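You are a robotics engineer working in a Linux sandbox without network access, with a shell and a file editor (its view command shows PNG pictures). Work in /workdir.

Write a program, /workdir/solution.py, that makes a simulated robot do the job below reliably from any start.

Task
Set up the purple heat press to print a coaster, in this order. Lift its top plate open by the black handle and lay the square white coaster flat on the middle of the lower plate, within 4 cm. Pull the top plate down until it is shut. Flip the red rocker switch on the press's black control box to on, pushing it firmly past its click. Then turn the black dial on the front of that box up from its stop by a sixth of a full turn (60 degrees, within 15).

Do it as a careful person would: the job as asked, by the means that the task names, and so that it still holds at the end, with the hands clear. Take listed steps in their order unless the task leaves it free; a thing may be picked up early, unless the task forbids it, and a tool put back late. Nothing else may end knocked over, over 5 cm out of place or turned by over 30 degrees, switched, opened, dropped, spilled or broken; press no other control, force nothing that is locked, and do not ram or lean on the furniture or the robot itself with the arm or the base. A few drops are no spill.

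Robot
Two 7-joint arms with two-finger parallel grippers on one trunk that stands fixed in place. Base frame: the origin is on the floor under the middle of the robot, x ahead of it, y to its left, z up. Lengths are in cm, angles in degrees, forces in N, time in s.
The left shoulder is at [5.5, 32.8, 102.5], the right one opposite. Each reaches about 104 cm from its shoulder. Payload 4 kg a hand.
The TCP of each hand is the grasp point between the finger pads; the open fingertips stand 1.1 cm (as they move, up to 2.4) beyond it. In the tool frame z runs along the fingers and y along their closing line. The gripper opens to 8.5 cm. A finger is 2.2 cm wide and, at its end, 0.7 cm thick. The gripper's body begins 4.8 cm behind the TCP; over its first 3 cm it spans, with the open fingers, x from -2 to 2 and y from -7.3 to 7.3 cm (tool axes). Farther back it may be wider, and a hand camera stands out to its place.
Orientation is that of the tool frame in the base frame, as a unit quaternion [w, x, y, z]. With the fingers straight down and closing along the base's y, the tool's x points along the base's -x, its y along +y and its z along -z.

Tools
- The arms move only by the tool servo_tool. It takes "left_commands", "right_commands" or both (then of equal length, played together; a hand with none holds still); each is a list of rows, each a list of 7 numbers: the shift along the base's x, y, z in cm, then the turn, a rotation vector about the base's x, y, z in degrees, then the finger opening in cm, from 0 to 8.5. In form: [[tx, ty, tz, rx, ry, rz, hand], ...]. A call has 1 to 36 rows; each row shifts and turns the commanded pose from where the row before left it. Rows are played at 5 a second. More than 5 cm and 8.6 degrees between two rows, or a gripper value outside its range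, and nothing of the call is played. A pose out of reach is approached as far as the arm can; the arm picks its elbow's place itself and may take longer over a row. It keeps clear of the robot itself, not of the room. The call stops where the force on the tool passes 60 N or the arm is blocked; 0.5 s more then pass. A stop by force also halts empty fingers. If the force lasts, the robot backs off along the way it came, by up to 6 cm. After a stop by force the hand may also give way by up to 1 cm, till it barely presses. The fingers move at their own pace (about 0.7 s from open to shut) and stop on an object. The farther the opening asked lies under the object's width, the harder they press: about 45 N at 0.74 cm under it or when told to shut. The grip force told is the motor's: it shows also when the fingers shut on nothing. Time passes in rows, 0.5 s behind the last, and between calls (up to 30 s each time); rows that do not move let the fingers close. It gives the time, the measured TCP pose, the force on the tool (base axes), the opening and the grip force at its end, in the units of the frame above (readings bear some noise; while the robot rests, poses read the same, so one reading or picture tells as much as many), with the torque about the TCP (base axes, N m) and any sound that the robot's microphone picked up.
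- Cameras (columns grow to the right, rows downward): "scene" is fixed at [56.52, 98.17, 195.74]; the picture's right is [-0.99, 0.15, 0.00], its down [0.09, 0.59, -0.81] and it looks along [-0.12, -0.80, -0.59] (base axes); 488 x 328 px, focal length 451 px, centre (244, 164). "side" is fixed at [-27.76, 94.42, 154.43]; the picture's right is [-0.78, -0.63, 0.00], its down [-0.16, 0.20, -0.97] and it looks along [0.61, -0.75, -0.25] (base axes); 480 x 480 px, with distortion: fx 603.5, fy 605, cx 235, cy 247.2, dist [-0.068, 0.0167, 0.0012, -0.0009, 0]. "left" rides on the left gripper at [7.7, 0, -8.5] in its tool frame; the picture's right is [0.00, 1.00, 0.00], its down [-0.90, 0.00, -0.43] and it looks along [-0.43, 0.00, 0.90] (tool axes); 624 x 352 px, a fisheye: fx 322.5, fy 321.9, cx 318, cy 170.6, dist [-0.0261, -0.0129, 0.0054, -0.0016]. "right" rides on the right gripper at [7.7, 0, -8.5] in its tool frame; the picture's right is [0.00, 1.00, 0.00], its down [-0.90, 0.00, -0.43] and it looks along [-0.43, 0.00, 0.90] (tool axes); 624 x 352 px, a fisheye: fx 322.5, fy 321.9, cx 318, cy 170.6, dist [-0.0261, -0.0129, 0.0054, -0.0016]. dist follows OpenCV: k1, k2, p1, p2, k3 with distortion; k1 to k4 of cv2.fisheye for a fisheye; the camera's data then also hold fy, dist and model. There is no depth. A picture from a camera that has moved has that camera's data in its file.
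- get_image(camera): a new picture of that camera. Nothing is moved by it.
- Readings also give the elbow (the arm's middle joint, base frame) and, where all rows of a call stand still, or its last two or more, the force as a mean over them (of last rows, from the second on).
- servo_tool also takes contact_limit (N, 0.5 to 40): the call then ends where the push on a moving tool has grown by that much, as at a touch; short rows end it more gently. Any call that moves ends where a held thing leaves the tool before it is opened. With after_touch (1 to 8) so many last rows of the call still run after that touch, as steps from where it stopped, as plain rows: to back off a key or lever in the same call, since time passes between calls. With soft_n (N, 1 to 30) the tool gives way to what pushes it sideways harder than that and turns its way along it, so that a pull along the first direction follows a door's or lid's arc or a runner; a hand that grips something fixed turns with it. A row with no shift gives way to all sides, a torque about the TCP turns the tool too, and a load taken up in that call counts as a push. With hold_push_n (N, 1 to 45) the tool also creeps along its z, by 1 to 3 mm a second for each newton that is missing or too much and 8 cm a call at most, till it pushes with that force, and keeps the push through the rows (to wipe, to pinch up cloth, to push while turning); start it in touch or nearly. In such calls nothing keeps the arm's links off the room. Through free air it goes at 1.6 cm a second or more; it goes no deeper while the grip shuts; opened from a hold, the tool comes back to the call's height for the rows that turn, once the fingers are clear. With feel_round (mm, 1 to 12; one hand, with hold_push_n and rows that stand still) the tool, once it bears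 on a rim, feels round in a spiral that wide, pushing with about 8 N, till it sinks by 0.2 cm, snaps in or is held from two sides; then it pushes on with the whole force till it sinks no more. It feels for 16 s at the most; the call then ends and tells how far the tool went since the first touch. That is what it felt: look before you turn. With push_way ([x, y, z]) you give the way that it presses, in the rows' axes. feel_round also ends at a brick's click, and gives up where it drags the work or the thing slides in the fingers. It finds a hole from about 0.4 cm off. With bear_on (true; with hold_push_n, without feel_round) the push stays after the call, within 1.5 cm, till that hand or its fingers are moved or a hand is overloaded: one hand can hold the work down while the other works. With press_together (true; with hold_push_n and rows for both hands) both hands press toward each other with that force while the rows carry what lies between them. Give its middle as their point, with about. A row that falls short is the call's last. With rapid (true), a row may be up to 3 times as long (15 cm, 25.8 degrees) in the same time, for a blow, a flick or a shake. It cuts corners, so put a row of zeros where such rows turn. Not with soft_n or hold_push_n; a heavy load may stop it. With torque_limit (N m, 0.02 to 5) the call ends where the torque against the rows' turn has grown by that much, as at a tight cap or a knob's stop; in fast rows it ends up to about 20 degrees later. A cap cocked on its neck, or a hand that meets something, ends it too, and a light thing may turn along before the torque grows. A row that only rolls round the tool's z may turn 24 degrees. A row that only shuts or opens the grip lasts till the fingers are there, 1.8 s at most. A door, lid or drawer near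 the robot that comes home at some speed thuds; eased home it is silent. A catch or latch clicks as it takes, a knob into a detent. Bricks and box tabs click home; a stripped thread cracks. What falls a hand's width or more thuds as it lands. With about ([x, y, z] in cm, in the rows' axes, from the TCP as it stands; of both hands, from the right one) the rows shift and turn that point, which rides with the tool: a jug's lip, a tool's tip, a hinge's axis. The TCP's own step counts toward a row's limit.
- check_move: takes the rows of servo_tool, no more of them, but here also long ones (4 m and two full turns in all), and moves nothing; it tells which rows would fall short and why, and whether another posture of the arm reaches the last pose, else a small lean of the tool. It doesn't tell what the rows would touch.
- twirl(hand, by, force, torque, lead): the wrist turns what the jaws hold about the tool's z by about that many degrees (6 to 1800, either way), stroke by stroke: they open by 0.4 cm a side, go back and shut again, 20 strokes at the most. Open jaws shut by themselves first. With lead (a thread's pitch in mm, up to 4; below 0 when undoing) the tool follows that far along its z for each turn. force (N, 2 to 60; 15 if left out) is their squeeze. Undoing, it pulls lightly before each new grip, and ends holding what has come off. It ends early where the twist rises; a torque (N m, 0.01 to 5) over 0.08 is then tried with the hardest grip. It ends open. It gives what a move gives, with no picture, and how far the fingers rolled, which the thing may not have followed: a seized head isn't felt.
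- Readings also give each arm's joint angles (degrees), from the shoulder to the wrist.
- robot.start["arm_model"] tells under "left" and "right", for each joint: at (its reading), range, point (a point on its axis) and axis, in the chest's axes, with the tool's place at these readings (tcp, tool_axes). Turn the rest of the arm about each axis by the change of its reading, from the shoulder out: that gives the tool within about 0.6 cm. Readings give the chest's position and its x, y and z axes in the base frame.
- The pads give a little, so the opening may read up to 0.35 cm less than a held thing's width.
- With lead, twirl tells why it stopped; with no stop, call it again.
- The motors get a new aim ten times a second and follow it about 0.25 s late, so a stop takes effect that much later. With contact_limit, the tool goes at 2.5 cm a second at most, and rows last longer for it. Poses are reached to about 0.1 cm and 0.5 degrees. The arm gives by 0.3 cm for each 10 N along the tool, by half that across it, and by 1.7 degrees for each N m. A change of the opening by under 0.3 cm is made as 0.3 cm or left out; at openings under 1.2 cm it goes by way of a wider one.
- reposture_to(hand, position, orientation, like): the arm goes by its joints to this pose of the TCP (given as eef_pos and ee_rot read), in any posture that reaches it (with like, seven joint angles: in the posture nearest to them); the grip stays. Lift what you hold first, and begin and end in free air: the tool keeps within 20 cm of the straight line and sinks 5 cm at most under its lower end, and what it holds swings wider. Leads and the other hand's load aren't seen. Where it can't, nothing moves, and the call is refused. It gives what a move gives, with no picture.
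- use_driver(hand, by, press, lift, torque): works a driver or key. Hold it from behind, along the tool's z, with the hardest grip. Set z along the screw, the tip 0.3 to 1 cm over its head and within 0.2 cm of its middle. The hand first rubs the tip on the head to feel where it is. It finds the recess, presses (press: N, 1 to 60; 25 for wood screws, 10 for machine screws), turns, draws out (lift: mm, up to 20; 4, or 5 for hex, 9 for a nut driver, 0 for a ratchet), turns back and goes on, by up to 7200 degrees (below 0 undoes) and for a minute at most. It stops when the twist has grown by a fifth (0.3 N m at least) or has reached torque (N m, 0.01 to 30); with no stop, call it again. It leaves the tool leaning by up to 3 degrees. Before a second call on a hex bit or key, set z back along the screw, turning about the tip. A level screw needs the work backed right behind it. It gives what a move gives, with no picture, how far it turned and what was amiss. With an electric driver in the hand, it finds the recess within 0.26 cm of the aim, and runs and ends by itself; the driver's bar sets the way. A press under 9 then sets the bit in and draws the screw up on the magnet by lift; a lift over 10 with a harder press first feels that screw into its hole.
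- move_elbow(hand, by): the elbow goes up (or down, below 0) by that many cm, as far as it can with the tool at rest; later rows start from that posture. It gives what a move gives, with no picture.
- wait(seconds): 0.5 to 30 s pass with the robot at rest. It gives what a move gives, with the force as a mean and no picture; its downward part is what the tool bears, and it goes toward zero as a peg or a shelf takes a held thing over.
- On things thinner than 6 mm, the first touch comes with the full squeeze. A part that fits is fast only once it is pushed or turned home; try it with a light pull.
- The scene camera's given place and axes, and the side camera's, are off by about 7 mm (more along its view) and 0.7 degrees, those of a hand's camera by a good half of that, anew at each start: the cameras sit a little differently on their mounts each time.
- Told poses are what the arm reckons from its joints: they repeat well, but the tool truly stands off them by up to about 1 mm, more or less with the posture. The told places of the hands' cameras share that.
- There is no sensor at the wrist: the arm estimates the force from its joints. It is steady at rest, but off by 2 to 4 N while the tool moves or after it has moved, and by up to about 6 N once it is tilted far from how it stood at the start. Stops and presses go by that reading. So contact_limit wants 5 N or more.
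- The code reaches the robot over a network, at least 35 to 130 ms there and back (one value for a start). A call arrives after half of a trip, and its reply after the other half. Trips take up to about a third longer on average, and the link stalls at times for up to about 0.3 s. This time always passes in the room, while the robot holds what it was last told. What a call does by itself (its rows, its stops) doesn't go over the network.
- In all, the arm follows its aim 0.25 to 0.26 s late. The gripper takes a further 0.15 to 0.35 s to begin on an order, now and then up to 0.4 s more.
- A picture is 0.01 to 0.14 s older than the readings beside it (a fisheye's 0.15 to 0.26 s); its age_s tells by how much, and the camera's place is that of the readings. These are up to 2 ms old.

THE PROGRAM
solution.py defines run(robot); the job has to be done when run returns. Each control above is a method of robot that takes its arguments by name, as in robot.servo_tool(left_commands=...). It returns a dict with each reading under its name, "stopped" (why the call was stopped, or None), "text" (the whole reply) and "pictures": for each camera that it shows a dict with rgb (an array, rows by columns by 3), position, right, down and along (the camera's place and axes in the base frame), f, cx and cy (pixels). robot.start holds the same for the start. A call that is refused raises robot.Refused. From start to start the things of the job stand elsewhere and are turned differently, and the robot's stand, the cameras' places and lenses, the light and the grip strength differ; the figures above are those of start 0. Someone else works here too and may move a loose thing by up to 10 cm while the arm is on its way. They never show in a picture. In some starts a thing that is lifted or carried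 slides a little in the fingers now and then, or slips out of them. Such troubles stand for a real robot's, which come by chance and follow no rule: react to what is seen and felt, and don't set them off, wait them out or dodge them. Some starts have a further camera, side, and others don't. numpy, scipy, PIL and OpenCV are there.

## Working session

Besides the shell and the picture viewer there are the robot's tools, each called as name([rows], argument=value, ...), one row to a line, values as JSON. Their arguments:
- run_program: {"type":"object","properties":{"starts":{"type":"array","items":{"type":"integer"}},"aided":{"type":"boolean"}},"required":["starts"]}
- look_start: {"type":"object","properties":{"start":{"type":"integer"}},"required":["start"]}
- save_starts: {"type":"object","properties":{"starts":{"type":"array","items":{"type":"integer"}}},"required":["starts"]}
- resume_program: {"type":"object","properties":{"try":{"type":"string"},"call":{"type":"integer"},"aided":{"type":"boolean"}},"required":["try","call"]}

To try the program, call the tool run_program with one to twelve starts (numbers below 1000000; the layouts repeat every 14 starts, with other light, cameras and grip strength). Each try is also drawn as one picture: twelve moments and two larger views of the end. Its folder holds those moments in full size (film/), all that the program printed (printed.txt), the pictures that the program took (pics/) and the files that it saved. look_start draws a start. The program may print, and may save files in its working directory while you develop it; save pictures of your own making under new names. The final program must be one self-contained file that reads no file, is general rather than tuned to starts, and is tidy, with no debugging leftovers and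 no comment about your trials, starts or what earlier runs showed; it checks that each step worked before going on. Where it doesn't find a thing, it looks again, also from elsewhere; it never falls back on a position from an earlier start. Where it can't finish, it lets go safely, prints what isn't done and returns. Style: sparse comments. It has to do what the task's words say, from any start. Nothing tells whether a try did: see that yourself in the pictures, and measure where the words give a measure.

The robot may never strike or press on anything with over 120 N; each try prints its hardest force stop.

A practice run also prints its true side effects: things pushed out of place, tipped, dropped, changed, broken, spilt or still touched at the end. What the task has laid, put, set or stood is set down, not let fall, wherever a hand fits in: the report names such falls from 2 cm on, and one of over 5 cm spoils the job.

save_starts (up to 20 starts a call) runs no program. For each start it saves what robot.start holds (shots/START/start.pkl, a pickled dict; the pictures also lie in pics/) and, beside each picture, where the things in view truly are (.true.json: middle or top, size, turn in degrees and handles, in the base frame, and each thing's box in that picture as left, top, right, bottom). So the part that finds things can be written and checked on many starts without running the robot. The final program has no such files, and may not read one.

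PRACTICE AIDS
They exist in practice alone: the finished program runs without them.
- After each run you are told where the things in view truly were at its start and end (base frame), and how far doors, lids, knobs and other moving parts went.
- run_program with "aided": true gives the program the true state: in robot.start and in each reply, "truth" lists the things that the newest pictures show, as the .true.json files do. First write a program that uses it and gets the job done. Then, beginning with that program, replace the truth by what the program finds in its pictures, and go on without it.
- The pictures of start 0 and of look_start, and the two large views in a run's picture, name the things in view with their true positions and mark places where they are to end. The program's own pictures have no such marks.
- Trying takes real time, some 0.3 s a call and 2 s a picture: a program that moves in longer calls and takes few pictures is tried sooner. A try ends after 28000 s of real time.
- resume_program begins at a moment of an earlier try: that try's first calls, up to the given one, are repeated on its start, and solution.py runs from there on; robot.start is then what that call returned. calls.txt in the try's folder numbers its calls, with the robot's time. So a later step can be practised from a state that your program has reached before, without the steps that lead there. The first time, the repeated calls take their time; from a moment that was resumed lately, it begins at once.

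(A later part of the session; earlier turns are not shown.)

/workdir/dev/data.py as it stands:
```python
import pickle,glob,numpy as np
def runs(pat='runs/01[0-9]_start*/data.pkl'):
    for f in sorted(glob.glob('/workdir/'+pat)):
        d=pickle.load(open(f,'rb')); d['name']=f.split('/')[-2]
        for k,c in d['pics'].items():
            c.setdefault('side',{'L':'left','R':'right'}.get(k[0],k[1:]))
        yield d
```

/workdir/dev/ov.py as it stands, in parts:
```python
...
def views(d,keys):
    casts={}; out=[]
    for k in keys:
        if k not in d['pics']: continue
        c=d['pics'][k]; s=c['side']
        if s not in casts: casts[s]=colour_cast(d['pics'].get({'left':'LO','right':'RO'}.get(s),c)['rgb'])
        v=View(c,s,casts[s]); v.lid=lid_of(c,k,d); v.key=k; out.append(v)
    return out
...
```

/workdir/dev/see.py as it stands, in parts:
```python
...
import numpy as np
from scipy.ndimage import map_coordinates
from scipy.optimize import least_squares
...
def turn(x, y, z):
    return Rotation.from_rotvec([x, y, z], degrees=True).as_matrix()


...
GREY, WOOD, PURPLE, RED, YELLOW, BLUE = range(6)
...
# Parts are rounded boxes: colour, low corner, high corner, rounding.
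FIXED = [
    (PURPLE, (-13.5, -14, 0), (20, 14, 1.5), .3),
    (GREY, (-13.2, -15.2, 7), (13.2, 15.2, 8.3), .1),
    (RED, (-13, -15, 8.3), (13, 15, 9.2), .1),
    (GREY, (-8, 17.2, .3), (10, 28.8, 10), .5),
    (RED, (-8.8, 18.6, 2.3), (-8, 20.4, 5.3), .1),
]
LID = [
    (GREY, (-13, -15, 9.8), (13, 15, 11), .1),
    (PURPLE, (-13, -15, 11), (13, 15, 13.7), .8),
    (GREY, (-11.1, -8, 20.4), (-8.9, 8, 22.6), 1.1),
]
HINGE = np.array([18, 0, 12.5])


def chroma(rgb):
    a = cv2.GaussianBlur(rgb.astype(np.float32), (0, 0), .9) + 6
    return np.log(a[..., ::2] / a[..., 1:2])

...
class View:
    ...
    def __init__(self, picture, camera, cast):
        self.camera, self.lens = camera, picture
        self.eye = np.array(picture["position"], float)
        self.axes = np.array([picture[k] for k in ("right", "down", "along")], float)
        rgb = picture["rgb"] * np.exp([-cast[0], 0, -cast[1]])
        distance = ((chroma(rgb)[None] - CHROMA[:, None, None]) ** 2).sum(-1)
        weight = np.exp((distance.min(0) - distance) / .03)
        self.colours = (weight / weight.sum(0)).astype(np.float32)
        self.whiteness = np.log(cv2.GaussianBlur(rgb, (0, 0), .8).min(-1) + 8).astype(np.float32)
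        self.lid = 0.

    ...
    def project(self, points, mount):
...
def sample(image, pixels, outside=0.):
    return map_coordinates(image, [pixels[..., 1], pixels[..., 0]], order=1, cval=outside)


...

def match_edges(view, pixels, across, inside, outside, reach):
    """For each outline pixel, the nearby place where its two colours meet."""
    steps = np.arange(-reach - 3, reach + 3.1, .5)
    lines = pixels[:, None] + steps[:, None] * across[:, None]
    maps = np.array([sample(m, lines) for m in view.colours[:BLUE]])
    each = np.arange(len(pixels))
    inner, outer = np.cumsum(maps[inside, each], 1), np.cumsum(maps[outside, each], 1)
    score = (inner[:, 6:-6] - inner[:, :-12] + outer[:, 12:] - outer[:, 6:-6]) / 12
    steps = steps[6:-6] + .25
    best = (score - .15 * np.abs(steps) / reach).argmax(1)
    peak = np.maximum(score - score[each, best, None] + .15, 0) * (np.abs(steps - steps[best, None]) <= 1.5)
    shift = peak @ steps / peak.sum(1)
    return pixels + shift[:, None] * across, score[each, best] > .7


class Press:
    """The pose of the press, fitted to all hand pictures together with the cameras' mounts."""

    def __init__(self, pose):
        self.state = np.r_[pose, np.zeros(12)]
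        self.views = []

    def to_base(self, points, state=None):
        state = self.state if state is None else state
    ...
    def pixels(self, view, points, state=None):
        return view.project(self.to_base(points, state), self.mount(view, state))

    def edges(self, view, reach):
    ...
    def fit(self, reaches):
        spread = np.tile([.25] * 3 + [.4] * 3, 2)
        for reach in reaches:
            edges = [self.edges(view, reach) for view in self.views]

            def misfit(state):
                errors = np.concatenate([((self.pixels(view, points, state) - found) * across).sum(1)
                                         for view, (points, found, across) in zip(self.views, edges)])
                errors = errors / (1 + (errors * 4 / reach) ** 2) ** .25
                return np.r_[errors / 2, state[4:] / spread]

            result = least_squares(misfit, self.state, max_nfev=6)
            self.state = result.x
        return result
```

View /workdir/view/a.png

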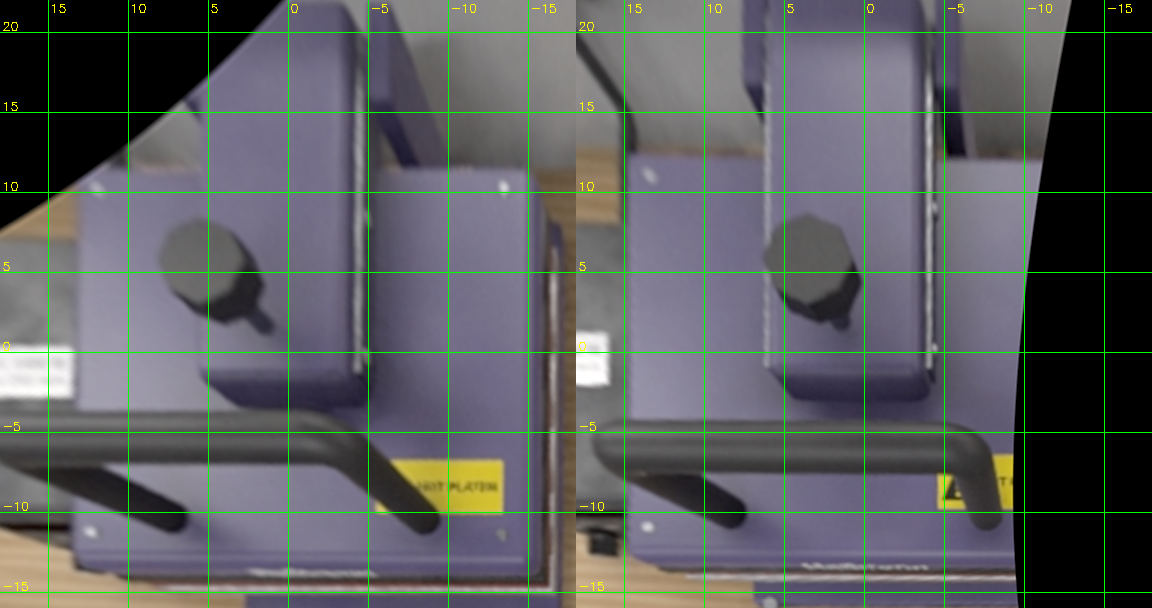

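```bash
cd /workdir/dev; python3 - <<'E'
s=open('see.py').read()
s=s.replace("""    (PURPLE, (-13.5, -14, 0), (20, 14, 1.5), .3),""","""    (PURPLE, (-14.5, -14.5, 0), (20, 14.5, 1.5), .3),""")
s=s.replace("""    (RED, (-8.8, 18.6, 2.3), (-8, 20.4, 5.3), .1),
""","""    (RED, (-8.8, 18.6, 2.3), (-8, 20.4, 5.3), .1),
    (RED, (-8.1, 18.5, 6.7), (-7.9, 27.5, 8.3), .05),
""")
s=s.replace("""    (PURPLE, (-13, -15, 11), (13, 15, 13.7), .8),
    (GREY, (-11.1, -8, 20.4), (-8.9, 8, 22.6), 1.1),
""","""    (PURPLE, (-13, -15, 11), (13, 15, 13.1), .6),
    (PURPLE, (-3, -4.2, 13.1), (18, 4.2, 16), .6),
    (YELLOW, (-9.7, -13, 13), (-6.1, -4.3, 13.2), .05),
    (GREY, (-11.1, -8, 20.4), (-8.9, 8, 22.6), 1.1),
    (GREY, (-11, -9, 12.2), (-9, -7, 22), 1),
    (GREY, (-11, 7, 12.2), (-9, 9, 22), 1),
""")
s=s.replace("""        self.whiteness =""","""        self.channels = np.moveaxis(cv2.GaussianBlur(rgb, (0, 0), .6), -1, 0)
        self.whiteness =""")
a=s.index('def match_edges'); b=s.index('class Press')
s=s[:a]+'''def match_edges(view, pixels, across, inside, outside, reach):
    """For each outline pixel, the nearby place where its two colours meet."""
    steps = np.arange(-reach - 3, reach + 3.1, .5)
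    lines = pixels[:, None] + steps[:, None] * across[:, None]
    maps = np.array([sample(m, lines) for m in view.colours[:BLUE]])
    each = np.arange(len(pixels))
    inner, outer = np.cumsum(maps[inside, each], 1), np.cumsum(maps[outside, each], 1)
    score = (inner[:, 6:-6] - inner[:, :-12] + outer[:, 12:] - outer[:, 6:-6]) / 12
    steps = steps[6:-6] + .25
    best = (score - .15 * np.abs(steps) / reach).argmax(1)
    slope = sum(np.diff(sample(m, lines, np.nan))[:, 6:-5] ** 2 for m in view.channels)
    shift = steps[best]
    for _ in range(3):
        weight = slope * np.exp(-(steps - shift[:, None]) ** 2 / 3) + 1e-9
        shift = weight @ steps / weight.sum(1)
    return pixels + shift[:, None] * across, (score[each, best] > .7) & np.isfinite(shift)


'''+s[b:]
open('see.py','w').write(s)
E
cat > cal.py <<'E'
import sys,see
from ov import *
D=[d for d in runs()]
Ps=[]
for d in D:
    P=Press([*d['O'],0]); P.name=d['name']
    keys=[k for k in d['pics'] if k[0]!='0' and k not in('P1','P2','C3','C4','H1','L4','L5','H2')]
    P.views=views(d,keys); Ps.append(P)
    print(d['name'],[(v.key,round(v.lid)) for v in P.views])
def table(): return see.FIXED+see.LID
N=len(table())
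for it,reach in enumerate([8,6,4,4,4]):
    rows=[];rhs=[];who=[]
    for j,P in enumerate(Ps):
        for v in P.views:
            pts,found,across=P.edges(v,reach); _,_,good,owner,normals=P.debug
            owner,normals=owner[good],normals[good]
            if not len(pts): continue
            px=P.pixels(v,pts); e=((found-px)*across).sum(1)
            J=np.zeros((len(pts),6*N+12*len(Ps)))
            for k in range(12):
                s=P.state.copy(); s[4+k]+=.01
                J[:,6*N+12*j+k]=((P.pixels(v,pts,s)-px)*across).sum(1)/.01
            gain=((P.pixels(v,pts+.01*normals)-px)*across).sum(1)/.01
            for i in range(len(pts)):
                n=normals[i]@(turn(0,v.lid,0) if owner[i]>=len(see.FIXED) else np.eye(3))
                for a in range(3): J[i,6*owner[i]+a+(3 if n[a]>0 else 0)]=n[a]*gain[i]
            rows.append(J); rhs.append(e); who+=list(owner)
    J=np.vstack(rows); e=np.concatenate(rhs); who=np.array(who)
    cur=np.concatenate([P.state[4:] for P in Ps]); sp=np.tile([.25]*3+[.4]*3,2*len(Ps))
    x=np.zeros(J.shape[1])
    for _ in range(4):
        w=1/np.sqrt(1+((e-J@x)/.7)**2)/1.5
        A=np.vstack([J*w[:,None],np.diag(np.r_[np.full(6*N,1/.15),1/sp])]); b=np.r_[e*w,np.zeros(6*N),-cur/sp]
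        x=np.linalg.lstsq(A,b,rcond=None)[0]
    r=e-J@x
    for j,P in enumerate(Ps): P.state[4:]+=x[6*N+12*j:6*N+12*j+12]
    T=[(c,tuple(np.add(lo,x[6*i:6*i+3])),tuple(np.add(hi,x[6*i+3:6*i+6])),ro) for i,(c,lo,hi,ro) in enumerate(table())]
    nf=len(see.FIXED); see.FIXED[:]=T[:nf]; see.LID[:]=T[nf:]
    print(it,len(e),'med',np.median(abs(r)).round(3))
for i,(c,lo,hi,ro) in enumerate(table()): print(c,np.array(lo),np.array(hi),ro,(who==i).sum(),np.median(abs(r[who==i])).round(2))
M=np.array([P.state[4:] for P in Ps]); print(M); print(M.mean(0)); print(M.std(0))
E
time python3 cal.py
```

```text
010_start10 [('L1', 0), ('L2', 0), ('L3', 0), ('R1', 0), ('R2', 0), ('R3', 0), ('R4', 0)]
010_start11 [('L1', 0), ('L2', 0), ('L3', 0), ('R1', 0), ('R2', 0), ('R3', 0), ('R4', 0)]
010_start2 [('L1', 0), ('L2', 0), ('L3', 0), ('R1', 0), ('R2', 0), ('R3', 0), ('R4', 49)]
010_start3 [('L1', 0), ('L2', 0), ('L3', 0), ('R1', 0), ('R2', 0), ('R3', 0), ('R4', 0)]
010_start5 [('L1', 0), ('L2', 0), ('L3', 0), ('R1', 0), ('R2', 0), ('R3', 0), ('R4', 0)]
010_start6 [('L1', 0), ('L2', 0), ('L3', 0), ('R1', 0), ('R2', 0), ('R3', 0), ('R4', 49)]
010_start7 [('L1', 0), ('L2', 0), ('L3', 0), ('R1', 0), ('R2', 0), ('R3', 0), ('R4', 49)]
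010_start9 [('L1', 0), ('L2', 0), ('L3', 0), ('R1', 0), ('R2', 0), ('R3', 0), ('R4', 49)]
011_start3 [('LO', 0), ('RO', 0), ('R1', 0), ('R2', 0), ('R3', 49), ('C1', 49), ('C2', 49), ('D1', 49), ('D2', 49), ('D3', 49), ('D4', 49), ('L1', 0), ('L2', 0), ('L3', 0)]
013_start10 [('LO', 0), ('RO', 0), ('R1', 0), ('R2', 0), ('R3', 49), ('C1', 49), ('C2', 49), ('D1', 49), ('D3', 49), ('L1', 0), ('L2', 0), ('L3', 0)]
013_start12 [('LO', 0), ('RO', 0), ('R1', 0), ('R2', 0), ('R3', 49), ('C1', 49), ('C2', 49), ('D1', 49), ('D3', 49), ('L1', 0), ('L2', 0), ('L3', 0)]
013_start16 [('LO', 0), ('RO', 0), ('R1', 0), ('R2', 0), ('R3', 48), ('C1', 48), ('C2', 48), ('D1', 48), ('D3', 48), ('L1', 0), ('L2', 0), ('L3', 0)]
013_start8 [('LO', 0), ('RO', 0), ('R1', 0), ('R2', 0), ('R3', 49), ('C1', 49), ('C2', 49)]
0 12523 med 0.498
1 13117 med 0.455
2 12915 med 0.437
3 12883 med 0.434
4 12884 med 0.431
2 [-13.84 -13.99   0.04] [20.03 13.87  1.81] 0.3 450 0.27
0 [-12.83 -14.82   6.93] [13.18 14.75  8.18] 0.1 2050 0.55
3 [-12.69 -14.75   8.14] [12.77 14.72  9.2 ] 0.1 2200 0.4
0 [-7.87 16.99  0.05] [12.09 28.89  9.9 ] 0.5 2318 0.46
3 [-8.67 18.68  2.48] [-7.9  20.2   5.08] 0.1 742 0.51
3 [-7.97 18.44  6.68] [-7.99 27.42  8.49] 0.05 990 0.36
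0 [-12.67 -14.92   9.23] [13.26 14.65 10.95] 0.1 877 0.51
2 [-12.88 -15.05  10.94] [13.   14.87 13.33] 0.6 1952 0.4
2 [-2.91 -4.06 13.09] [18.   4.2 16. ] 0.6 45 0.59
4 [ -9.6  -13.    13.03] [-6.15 -4.3  13.21] 0.05 8 0.15
0 [-11.02  -8.    20.38] [-8.88  8.   22.57] 1.1 542 0.4
0 [-10.95  -9.03  12.2 ] [-8.89 -6.95 22.  ] 1 326 0.47
0 [-11.     6.98  12.2 ] [-8.91  8.98 22.  ] 1 384 0.45
[[-0.26  0.39 -0.37  0.3  -0.35 -0.03 -0.08  0.22  0.42 -0.09  0.12  0.31]
 [-0.15  0.1  -0.24 -0.03 -0.23  0.21  0.06 -0.16 -0.59 -0.01 -0.18 -0.43]
 [ 0.05 -0.37 -0.04  0.03 -0.7  -0.33 -0.23 -0.16 -0.26  0.08  0.16  0.14]
 [ 0.01 -0.18 -0.63 -0.2  -0.4  -0.26 -0.01 -0.4   0.16 -0.64  0.3  -0.08]
 [ 0.06  0.24  0.56 -0.38 -0.53  0.19  0.03  0.07  0.34 -0.14 -0.15 -0.08]
 [-0.09 -0.17 -0.31 -0.59  0.17  0.27 -0.41  0.2  -0.1   0.14 -0.01  0.04]
 [ 0.37 -0.36  0.   -0.02  0.03 -0.11 -0.38  0.34  0.33  0.03 -0.04  0.02]
 [ 0.39  0.65  0.34 -0.14 -0.04  0.48  0.01  0.05  0.05  0.2   0.1   0.34]
 [ 0.22 -0.14 -0.39 -0.15 -0.41 -0.12  0.   -0.35 -0.01 -0.55 -0.06 -0.05]
 [-0.1   0.21 -0.42  0.34  0.05 -0.29 -0.16  0.18  0.45  0.14 -0.07  0.08]
 [ 0.17 -0.21  0.01  0.27 -0.05  0.02 -0.13  0.05 -0.07  0.42 -0.07  0.37]
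 [ 0.41 -0.61  0.79  0.39 -0.14 -0.11  0.02 -0.09 -0.07 -0.49 -0.05  0.18]
 [-0.07 -0.    0.49  0.11 -0.03  0.22  0.07  0.44 -0.05  0.58 -0.28 -0.4 ]]
[ 0.08 -0.03 -0.02 -0.   -0.2   0.01 -0.09  0.03  0.05 -0.03 -0.02  0.03]
[0.21 0.33 0.42 0.28 0.25 0.24 0.16 0.24 0.28 0.35 0.15 0.24]
real	0m14.927s
user	0m15.531s
sys	0m1.707s
```

```bash
cd /workdir/dev; python3 - <<'E'
s=open('see.py').read()
a=s.index('FIXED = ['); b=s.index('HINGE =')
s=s[:a]+'''FIXED = [
    (PURPLE, (-14, -14, 0), (20, 14, 1.8), .3),
    (GREY, (-13, -15, 7), (13, 15, 8.4), .1),
    (RED, (-12.7, -14.7, 8.4), (12.7, 14.7, 9.2), .1),
    (GREY, (-8, 17, 0), (12, 29, 10), .5),
    (RED, (-8.7, 18.7, 2.5), (-7.9, 20.3, 5.1), .1),
    (RED, (-8.05, 18.5, 6.7), (-7.9, 27.5, 8.5), .05),
]
LID = [
    (GREY, (-12.8, -14.8, 9.3), (12.8, 14.8, 11), .1),
    (PURPLE, (-13, -15, 11), (13, 15, 13.3), .6),
    (PURPLE, (-3, -4.1, 13.3), (18, 4.1, 16), .6),
    (YELLOW, (-9.8, -13, 13.2), (-6.2, -4.4, 13.35), .05),
    (GREY, (-11.1, -8, 20.4), (-8.9, 8, 22.6), 1.1),
    (GREY, (-11, -9, 12.3), (-9, -7, 22), 1),
    (GREY, (-11, 7, 12.3), (-9, 9, 22), 1),
]
'''+s[b:]
a=s.index('def match_edges'); b=s.index('class Press')
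s=s[:a]+'''def match_edges(view, pixels, across, inside, outside, reach):
    """For each outline pixel, the nearby place where its two colours meet."""
    steps = np.arange(-reach - 4, reach + 4.1, .5)
    lines = pixels[:, None] + steps[:, None] * across[:, None]
    sums = np.cumsum([sample(m, lines) for m in view.colours[:BLUE]], -1)
    means = (sums[..., 6:] - sums[..., :-6]) / 6
    each = np.arange(len(pixels))
    score = (means[inside, each, :-10] + means[outside, each, 10:]) / 2
    steps = steps[8:-8] + .25
    slope = sum(np.diff(sample(m, lines, np.nan))[:, 8:-7] ** 2 for m in view.channels)
    best = (score - .15 * np.abs(steps) / reach).argmax(1)
    shift = steps[best]
    for _ in range(4):
        weight = slope * np.exp(-(steps - shift[:, None]) ** 2 / 4) + 1e-9
        shift = weight @ steps / weight.sum(1)
    return pixels + shift[:, None] * across, (score[each, best] > .8) & np.isfinite(shift)


'''+s[b:]
open('see.py','w').write(s)
E
python3 cal.py | tail -33; python3 ov.py 013_start16 R1 L3
```

```text
0 15000 med 0.515
1 15243 med 0.466
2 15146 med 0.449
3 14896 med 0.447
4 14958 med 0.446
2 [-13.83 -13.96  -0.  ] [21.24 13.85  1.98] 0.3 2177 0.34
0 [-12.78 -14.71   6.89] [12.99 14.51  8.12] 0.1 1743 0.65
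3 [-12.71 -14.78   8.13] [12.85 14.77  9.17] 0.1 1989 0.41
0 [-7.89 17.    0.06] [12.1  28.89  9.92] 0.5 2227 0.47
3 [-8.65 18.68  2.48] [-7.97 20.2   5.12] 0.1 739 0.65
3 [-7.99 18.45  6.7 ] [-7.99 27.43  8.5 ] 0.05 984 0.4
0 [-12.58 -14.81   9.1 ] [13.3  14.55 11.1 ] 0.1 1082 0.5
2 [-12.88 -14.98  10.92] [12.77 14.85 13.42] 0.6 2234 0.46
2 [-3.   -4.08 13.16] [18.    4.2  16.07] 0.6 51 0.63
4 [ -9.67 -13.09  13.53] [-6.23 -4.99 13.56] 0.05 441 0.25
0 [-11.03  -8.    20.4 ] [-8.89  8.   22.58] 1.1 524 0.47
0 [-10.96  -9.05  12.3 ] [-8.92 -6.95 22.  ] 1 422 0.39
0 [-11.     6.93  12.3 ] [-8.92  8.99 22.  ] 1 345 0.38
[[-0.18  0.35 -0.39  0.36 -0.2  -0.05 -0.05  0.25  0.36 -0.13  0.17  0.31]
 [-0.15  0.11 -0.25 -0.03 -0.23  0.19  0.08 -0.09 -0.65 -0.12 -0.14 -0.47]
 [ 0.09 -0.44 -0.08  0.17 -0.64 -0.37 -0.22 -0.15 -0.26  0.05  0.13  0.1 ]
 [ 0.05 -0.2  -0.65 -0.16 -0.34 -0.28  0.03 -0.39  0.11 -0.65  0.34 -0.09]
 [ 0.09  0.22  0.54 -0.3  -0.5   0.16  0.06  0.04  0.19 -0.1  -0.06 -0.06]
 [-0.04 -0.21 -0.32 -0.49  0.22  0.2  -0.41  0.13 -0.15  0.2   0.01  0.03]
 [ 0.38 -0.39 -0.01  0.06  0.04 -0.14 -0.37  0.33  0.3   0.04 -0.01 -0.  ]
 [ 0.42  0.62  0.32 -0.07  0.    0.46  0.01  0.01  0.01  0.24  0.11  0.34]
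 [ 0.21 -0.18 -0.45 -0.11 -0.43 -0.19  0.05 -0.32 -0.02 -0.57  0.01 -0.01]
 [-0.12  0.24 -0.42  0.3   0.04 -0.33 -0.16  0.19  0.41  0.13 -0.07  0.03]
 [ 0.13 -0.2   0.    0.26 -0.12 -0.01 -0.14  0.05 -0.11  0.42 -0.05  0.34]
 [ 0.4  -0.59  0.8   0.36 -0.14 -0.15  0.   -0.1  -0.11 -0.48 -0.06  0.18]
 [-0.07 -0.02  0.52  0.11 -0.06  0.19  0.06  0.39 -0.1   0.7  -0.25 -0.5 ]]
[ 0.09 -0.05 -0.03  0.04 -0.18 -0.02 -0.08  0.03 -0.   -0.02  0.01  0.01]
[0.2  0.33 0.43 0.25 0.23 0.24 0.16 0.23 0.27 0.37 0.14 0.26]
[ 0.1  -0.01 -0.04  0.24  0.37 -0.55  0.7   0.41 -0.15 -0.09 -0.02 -0.13 -0.22 -0.41 -0.14  0.37]
```

View /workdir/view/a.png

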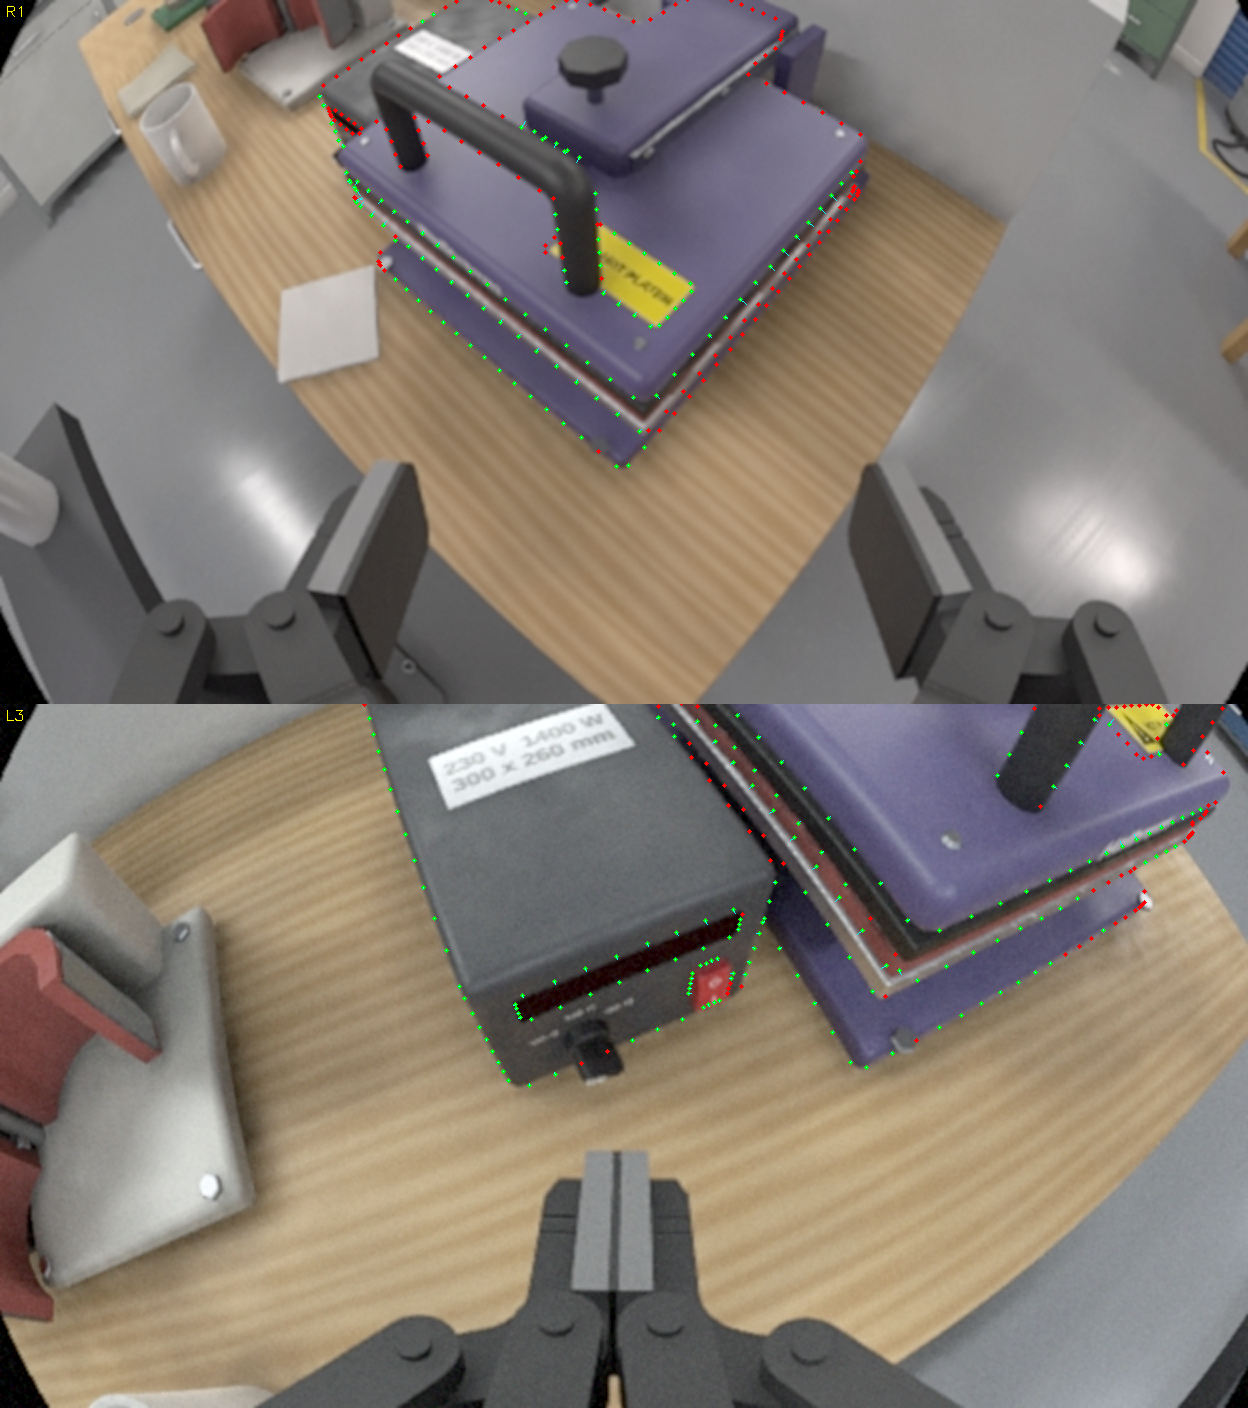

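```bash
cd /workdir/dev; python3 - <<'E'
s=open('see.py').read()
a=s.index('FIXED = ['); b=s.index('HINGE =')
s=s[:a]+'''FIXED = [
    (PURPLE, (-13.85, -13.9, 0), (21, 13.9, 2), .3),
    (GREY, (-12.85, -14.7, 6.9), (12.9, 14.7, 8.15), .1),
    (RED, (-12.75, -14.8, 8.15), (12.8, 14.8, 9.2), .1),
    (GREY, (-7.9, 17, 0), (12, 28.9, 9.9), .5),
    (RED, (-8.65, 18.7, 2.5), (-7.9, 20.25, 5.1), .1),
    (RED, (-8, 18.5, 6.7), (-7.9, 27.45, 8.5), .05),
]
LID = [
    (GREY, (-12.7, -14.7, 9.2), (13, 14.7, 11), .1),
    (PURPLE, (-12.9, -14.95, 11), (12.9, 14.9, 13.45), .6),
    (PURPLE, (-3, -4.1, 13.4), (18, 4.1, 16), .6),
    (YELLOW, (-9.7, -13.05, 13.45), (-6.25, -5, 13.55), .05),
    (GREY, (-11.1, -8, 20.4), (-8.9, 8, 22.6), 1.1),
    (GREY, (-11, -9, 12.3), (-9, -7, 22), 1),
    (GREY, (-11, 7, 12.3), (-9, 9, 22), 1),
]
'''+s[b:]
s=s.replace("np.tile([.25] * 3 + [.4] * 3, 2)","np.full(12, .3)")
s=s.replace("from scipy.ndimage import map_coordinates","from scipy.ndimage import map_coordinates, uniform_filter")
s=s.replace("        return result\n","        return sum(len(points) for points, _, _ in edges)\n")
s+='''

def purple_middle(views):
    """Where the pictures agree best on a purple slab as large as the cover."""
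    grid = np.moveaxis(np.mgrid[30:120:2., -60:60:2., 70:130:2.], 0, -1)
    votes = sum(sample(view.colours[PURPLE], view.project(grid, np.zeros(6))) for view in views)
    votes = uniform_filter(votes ** 2, (15, 17, 5), mode="constant")
    return grid[np.unravel_index(votes.argmax(), votes.shape)]
'''
open('see.py','w').write(s)
E
cat > ev.py <<'E'
import time
from ov import *
for d in runs():
    keys=['LO','RO'] if 'LO' in d['pics'] else ['L1','R1']
    vs=views(d,keys+['0scene'])
    t=time.time(); m=purple_middle(vs); print(d['name'],[v.key for v in vs],m-d['O'],purple_middle(vs[:2])-d['O'],round(time.time()-t,1))
E
python3 ev.py
```

```text
010_start10 ['L1', 'R1', '0scene'] [ 4. -7. -4.] [26.  5. -4.] 0.0
010_start11 ['L1', 'R1', '0scene'] [ 3. -6. -2.] [27.  6. -4.] 0.0
010_start2 ['L1', 'R1', '0scene'] [15. -6. -4.] [25.  4. -4.] 0.0
010_start3 ['L1', 'R1', '0scene'] [12. -5.  0.] [28.  5. -2.] 0.0
010_start5 ['L1', 'R1', '0scene'] [10. -5.  2.] [26.  3. -4.] 0.0
010_start6 ['L1', 'R1', '0scene'] [ 5. -8. -2.] [25.  4. -6.] 0.0
010_start7 ['L1', 'R1', '0scene'] [ 3. -5. -2.] [19.  3. -4.] 0.0
010_start9 ['L1', 'R1', '0scene'] [11. -6.  0.] [27.  4. -2.] 0.0
011_start3 ['LO', 'RO', '0scene'] [10. -3.  4.] [6. 1. 6.] 0.0
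013_start10 ['LO', 'RO', '0scene'] [ 6. -3.  6.] [4. 1. 6.] 0.0
013_start12 ['LO', 'RO', '0scene'] [ 5. -2.  6.] [5. 0. 6.] 0.0
013_start16 ['LO', 'RO', '0scene'] [ 7. -2.  6.] [7. 2. 6.] 0.0
013_start8 ['LO', 'RO', '0scene'] [ 5. -4.  6.] [ 5. -2.  6.] 0.0
```

```bash
cd /workdir/dev; python3 - <<'E'
s=open('see.py').read()
a=s.index('def purple_middle')
s=s[:a]+'''def vote(views, colour, grid, size):
    """The grid point round which the pictures agree best on this colour."""
    votes = sum(sample(view.colours[colour], view.project(grid, np.zeros(6))) for view in views)
    votes = uniform_filter(votes ** 3, size, mode="constant")
    return grid[np.unravel_index(votes.argmax(), votes.shape)]


def search_press(views):
    """Find the purple body, then its yellow label, then the turn at which most edges fit."""
    body = vote(views, PURPLE, np.moveaxis(np.mgrid[30:120:2., -60:60:2., 70:130:2.], 0, -1), (15, 17, 5))
    label = vote(views, YELLOW, body + np.moveaxis(np.mgrid[-36:16:.7, -30:30:.7, -12:24:.7], 0, -1), (5, 9, 3))
    guesses = [Press([*(label - turn(0, 0, yaw) @ LABEL), yaw], views) for yaw in range(-45, 46, 15)]
    return max(guesses, key=lambda press: press.fit([14, 8, 4]))
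'''
s=s.replace("HINGE = np.array([18, 0, 12.5])","HINGE = np.array([18, 0, 12.5])\nLABEL = np.array([-8, -9, 13.5])")
s=s.replace("""    def __init__(self, pose):
        self.state = np.r_[pose, np.zeros(12)]
        self.views = []""","""    def __init__(self, pose, views=()):
        self.state = np.r_[pose, np.zeros(12)]
        self.views = list(views)""")
open('see.py','w').write(s)
E
cat > ev.py <<'E'
import time
from ov import *
for d in runs():
    keys=['LO','RO'] if 'LO' in d['pics'] else ['L1','R1']
    vs=views(d,keys+['0scene']); O=np.r_[d['O'],0]
    t=time.time(); P=search_press(vs); t=time.time()-t
    out=[d['name'],round(t,1),[len(P.edges(v,4)[0]) for v in P.views],P.state[:4]-O]
    P.views=[v for v in P.views if v.camera!='scene']
    for ks in (['R1'],['R2'],['R3','C1'],['L1','L2','L3']):
        P.views+=[v for v in views(d,ks) if v.key not in keys]; P.fit([6,4]); out.append(P.state[:4]-O)
    print(*out)
E
python3 ev.py
```

```text
010_start10 1.1 [215, 172, 131] [-0.88 -0.67  0.26  0.07] [-0.15  0.02 -0.28  0.01] [-0.02 -0.01 -0.18  0.02] [-0.06 -0.09 -0.04  0.07] [-0.07 -0.07 -0.    0.14]
010_start11 1.1 [222, 181, 98] [ 0.03 -0.52 -0.1  -0.02] [ 0.39  0.12 -0.38  0.12] [ 0.37  0.38 -0.4   0.11] [ 0.22  0.25 -0.18  0.11] [ 0.13  0.04 -0.15 -0.06]
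010_start2 1.1 [215, 180, 195] [0.89 0.44 0.15 0.13] [ 0.1  -0.12  0.06  0.02] [-0.07 -0.1  -0.13 -0.  ] [-0.03 -0.07 -0.19 -0.03] [0.02 0.04 0.05 0.03]
010_start3 1.1 [240, 179, 206] [-0.09 -0.1  -0.11  0.07] [ 0.48 -0.01  0.09  0.11] [ 0.14  0.04 -0.06  0.11] [ 0.13  0.07 -0.07  0.1 ] [ 0.19  0.2  -0.12  0.22]
010_start5 1.1 [214, 174, 115] [-0.02  0.23 -0.13  0.04] [-0.37 -0.27  0.31 -0.16] [-0.38 -0.21  0.23 -0.13] [-0.28 -0.13  0.09 -0.1 ] [-0.05 -0.05  0.02 -0.27]
010_start6 1.1 [210, 171, 143] [-2.05 -0.82  0.35 -0.4 ] [ 0.19  0.01 -0.07 -0.23] [-0.11 -0.06 -0.28 -0.24] [-0.17 -0.12 -0.12 -0.22] [-0.08 -0.22 -0.22 -0.41]
010_start7 1.1 [220, 151, 117] [-0.45 -0.12  0.39  0.2 ] [-0.15 -0.17  0.    0.05] [-0.22 -0.13  0.    0.09] [-0.15 -0.07 -0.12  0.02] [-0.09 -0.09 -0.02 -0.06]
010_start9 1.2 [222, 178, 162] [ 0.43  0.45 -0.21 -0.13] [-0.41 -0.26 -0.15 -0.19] [-0.1  -0.25 -0.08 -0.23] [-0.11 -0.2  -0.1  -0.25] [-0.02 -0.17 -0.1  -0.28]
011_start3 1.1 [192, 208, 208] [-0.07 -0.2  -0.49  0.  ] [ 0.09  0.01 -0.48 -0.01] [ 0.19  0.16 -0.17 -0.12] [ 0.06  0.1  -0.06  0.08] [ 0.06 -0.04 -0.03 -0.16]
013_start10 1.1 [191, 122, 129] [-0.83 -0.72  0.66  0.26] [ 0.15 -0.45  0.28  0.04] [-0.02 -0.29  0.37  0.01] [ 0.18 -0.05  0.03 -0.14] [ 0.15 -0.04 -0.09  0.31]
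013_start12 1.1 [195, 136, 125] [0.81 0.61 0.17 0.06] [ 0.12 -0.09  0.21  0.05] [-0.16 -0.14  0.01 -0.01] [-0.09 -0.06 -0.09 -0.06] [-0.1  -0.08 -0.02 -0.21]
013_start16 1.2 [188, 171, 138] [ 0.64 -0.83  0.8  -0.31] [-0.09  0.39 -0.1   0.29] [ 0.11  0.07 -0.11  0.08] [ 0.07  0.05 -0.07  0.09] [ 0.04  0.06 -0.04  0.22]
013_start8 1.1 [192, 124, 126] [-0.5  -0.26  1.17  0.31] [0.05 0.47 0.4  0.44] [ 0.11 -0.02  0.07  0.14] [0.12 0.02 0.03 0.12] [0.12 0.02 0.03 0.12]
```

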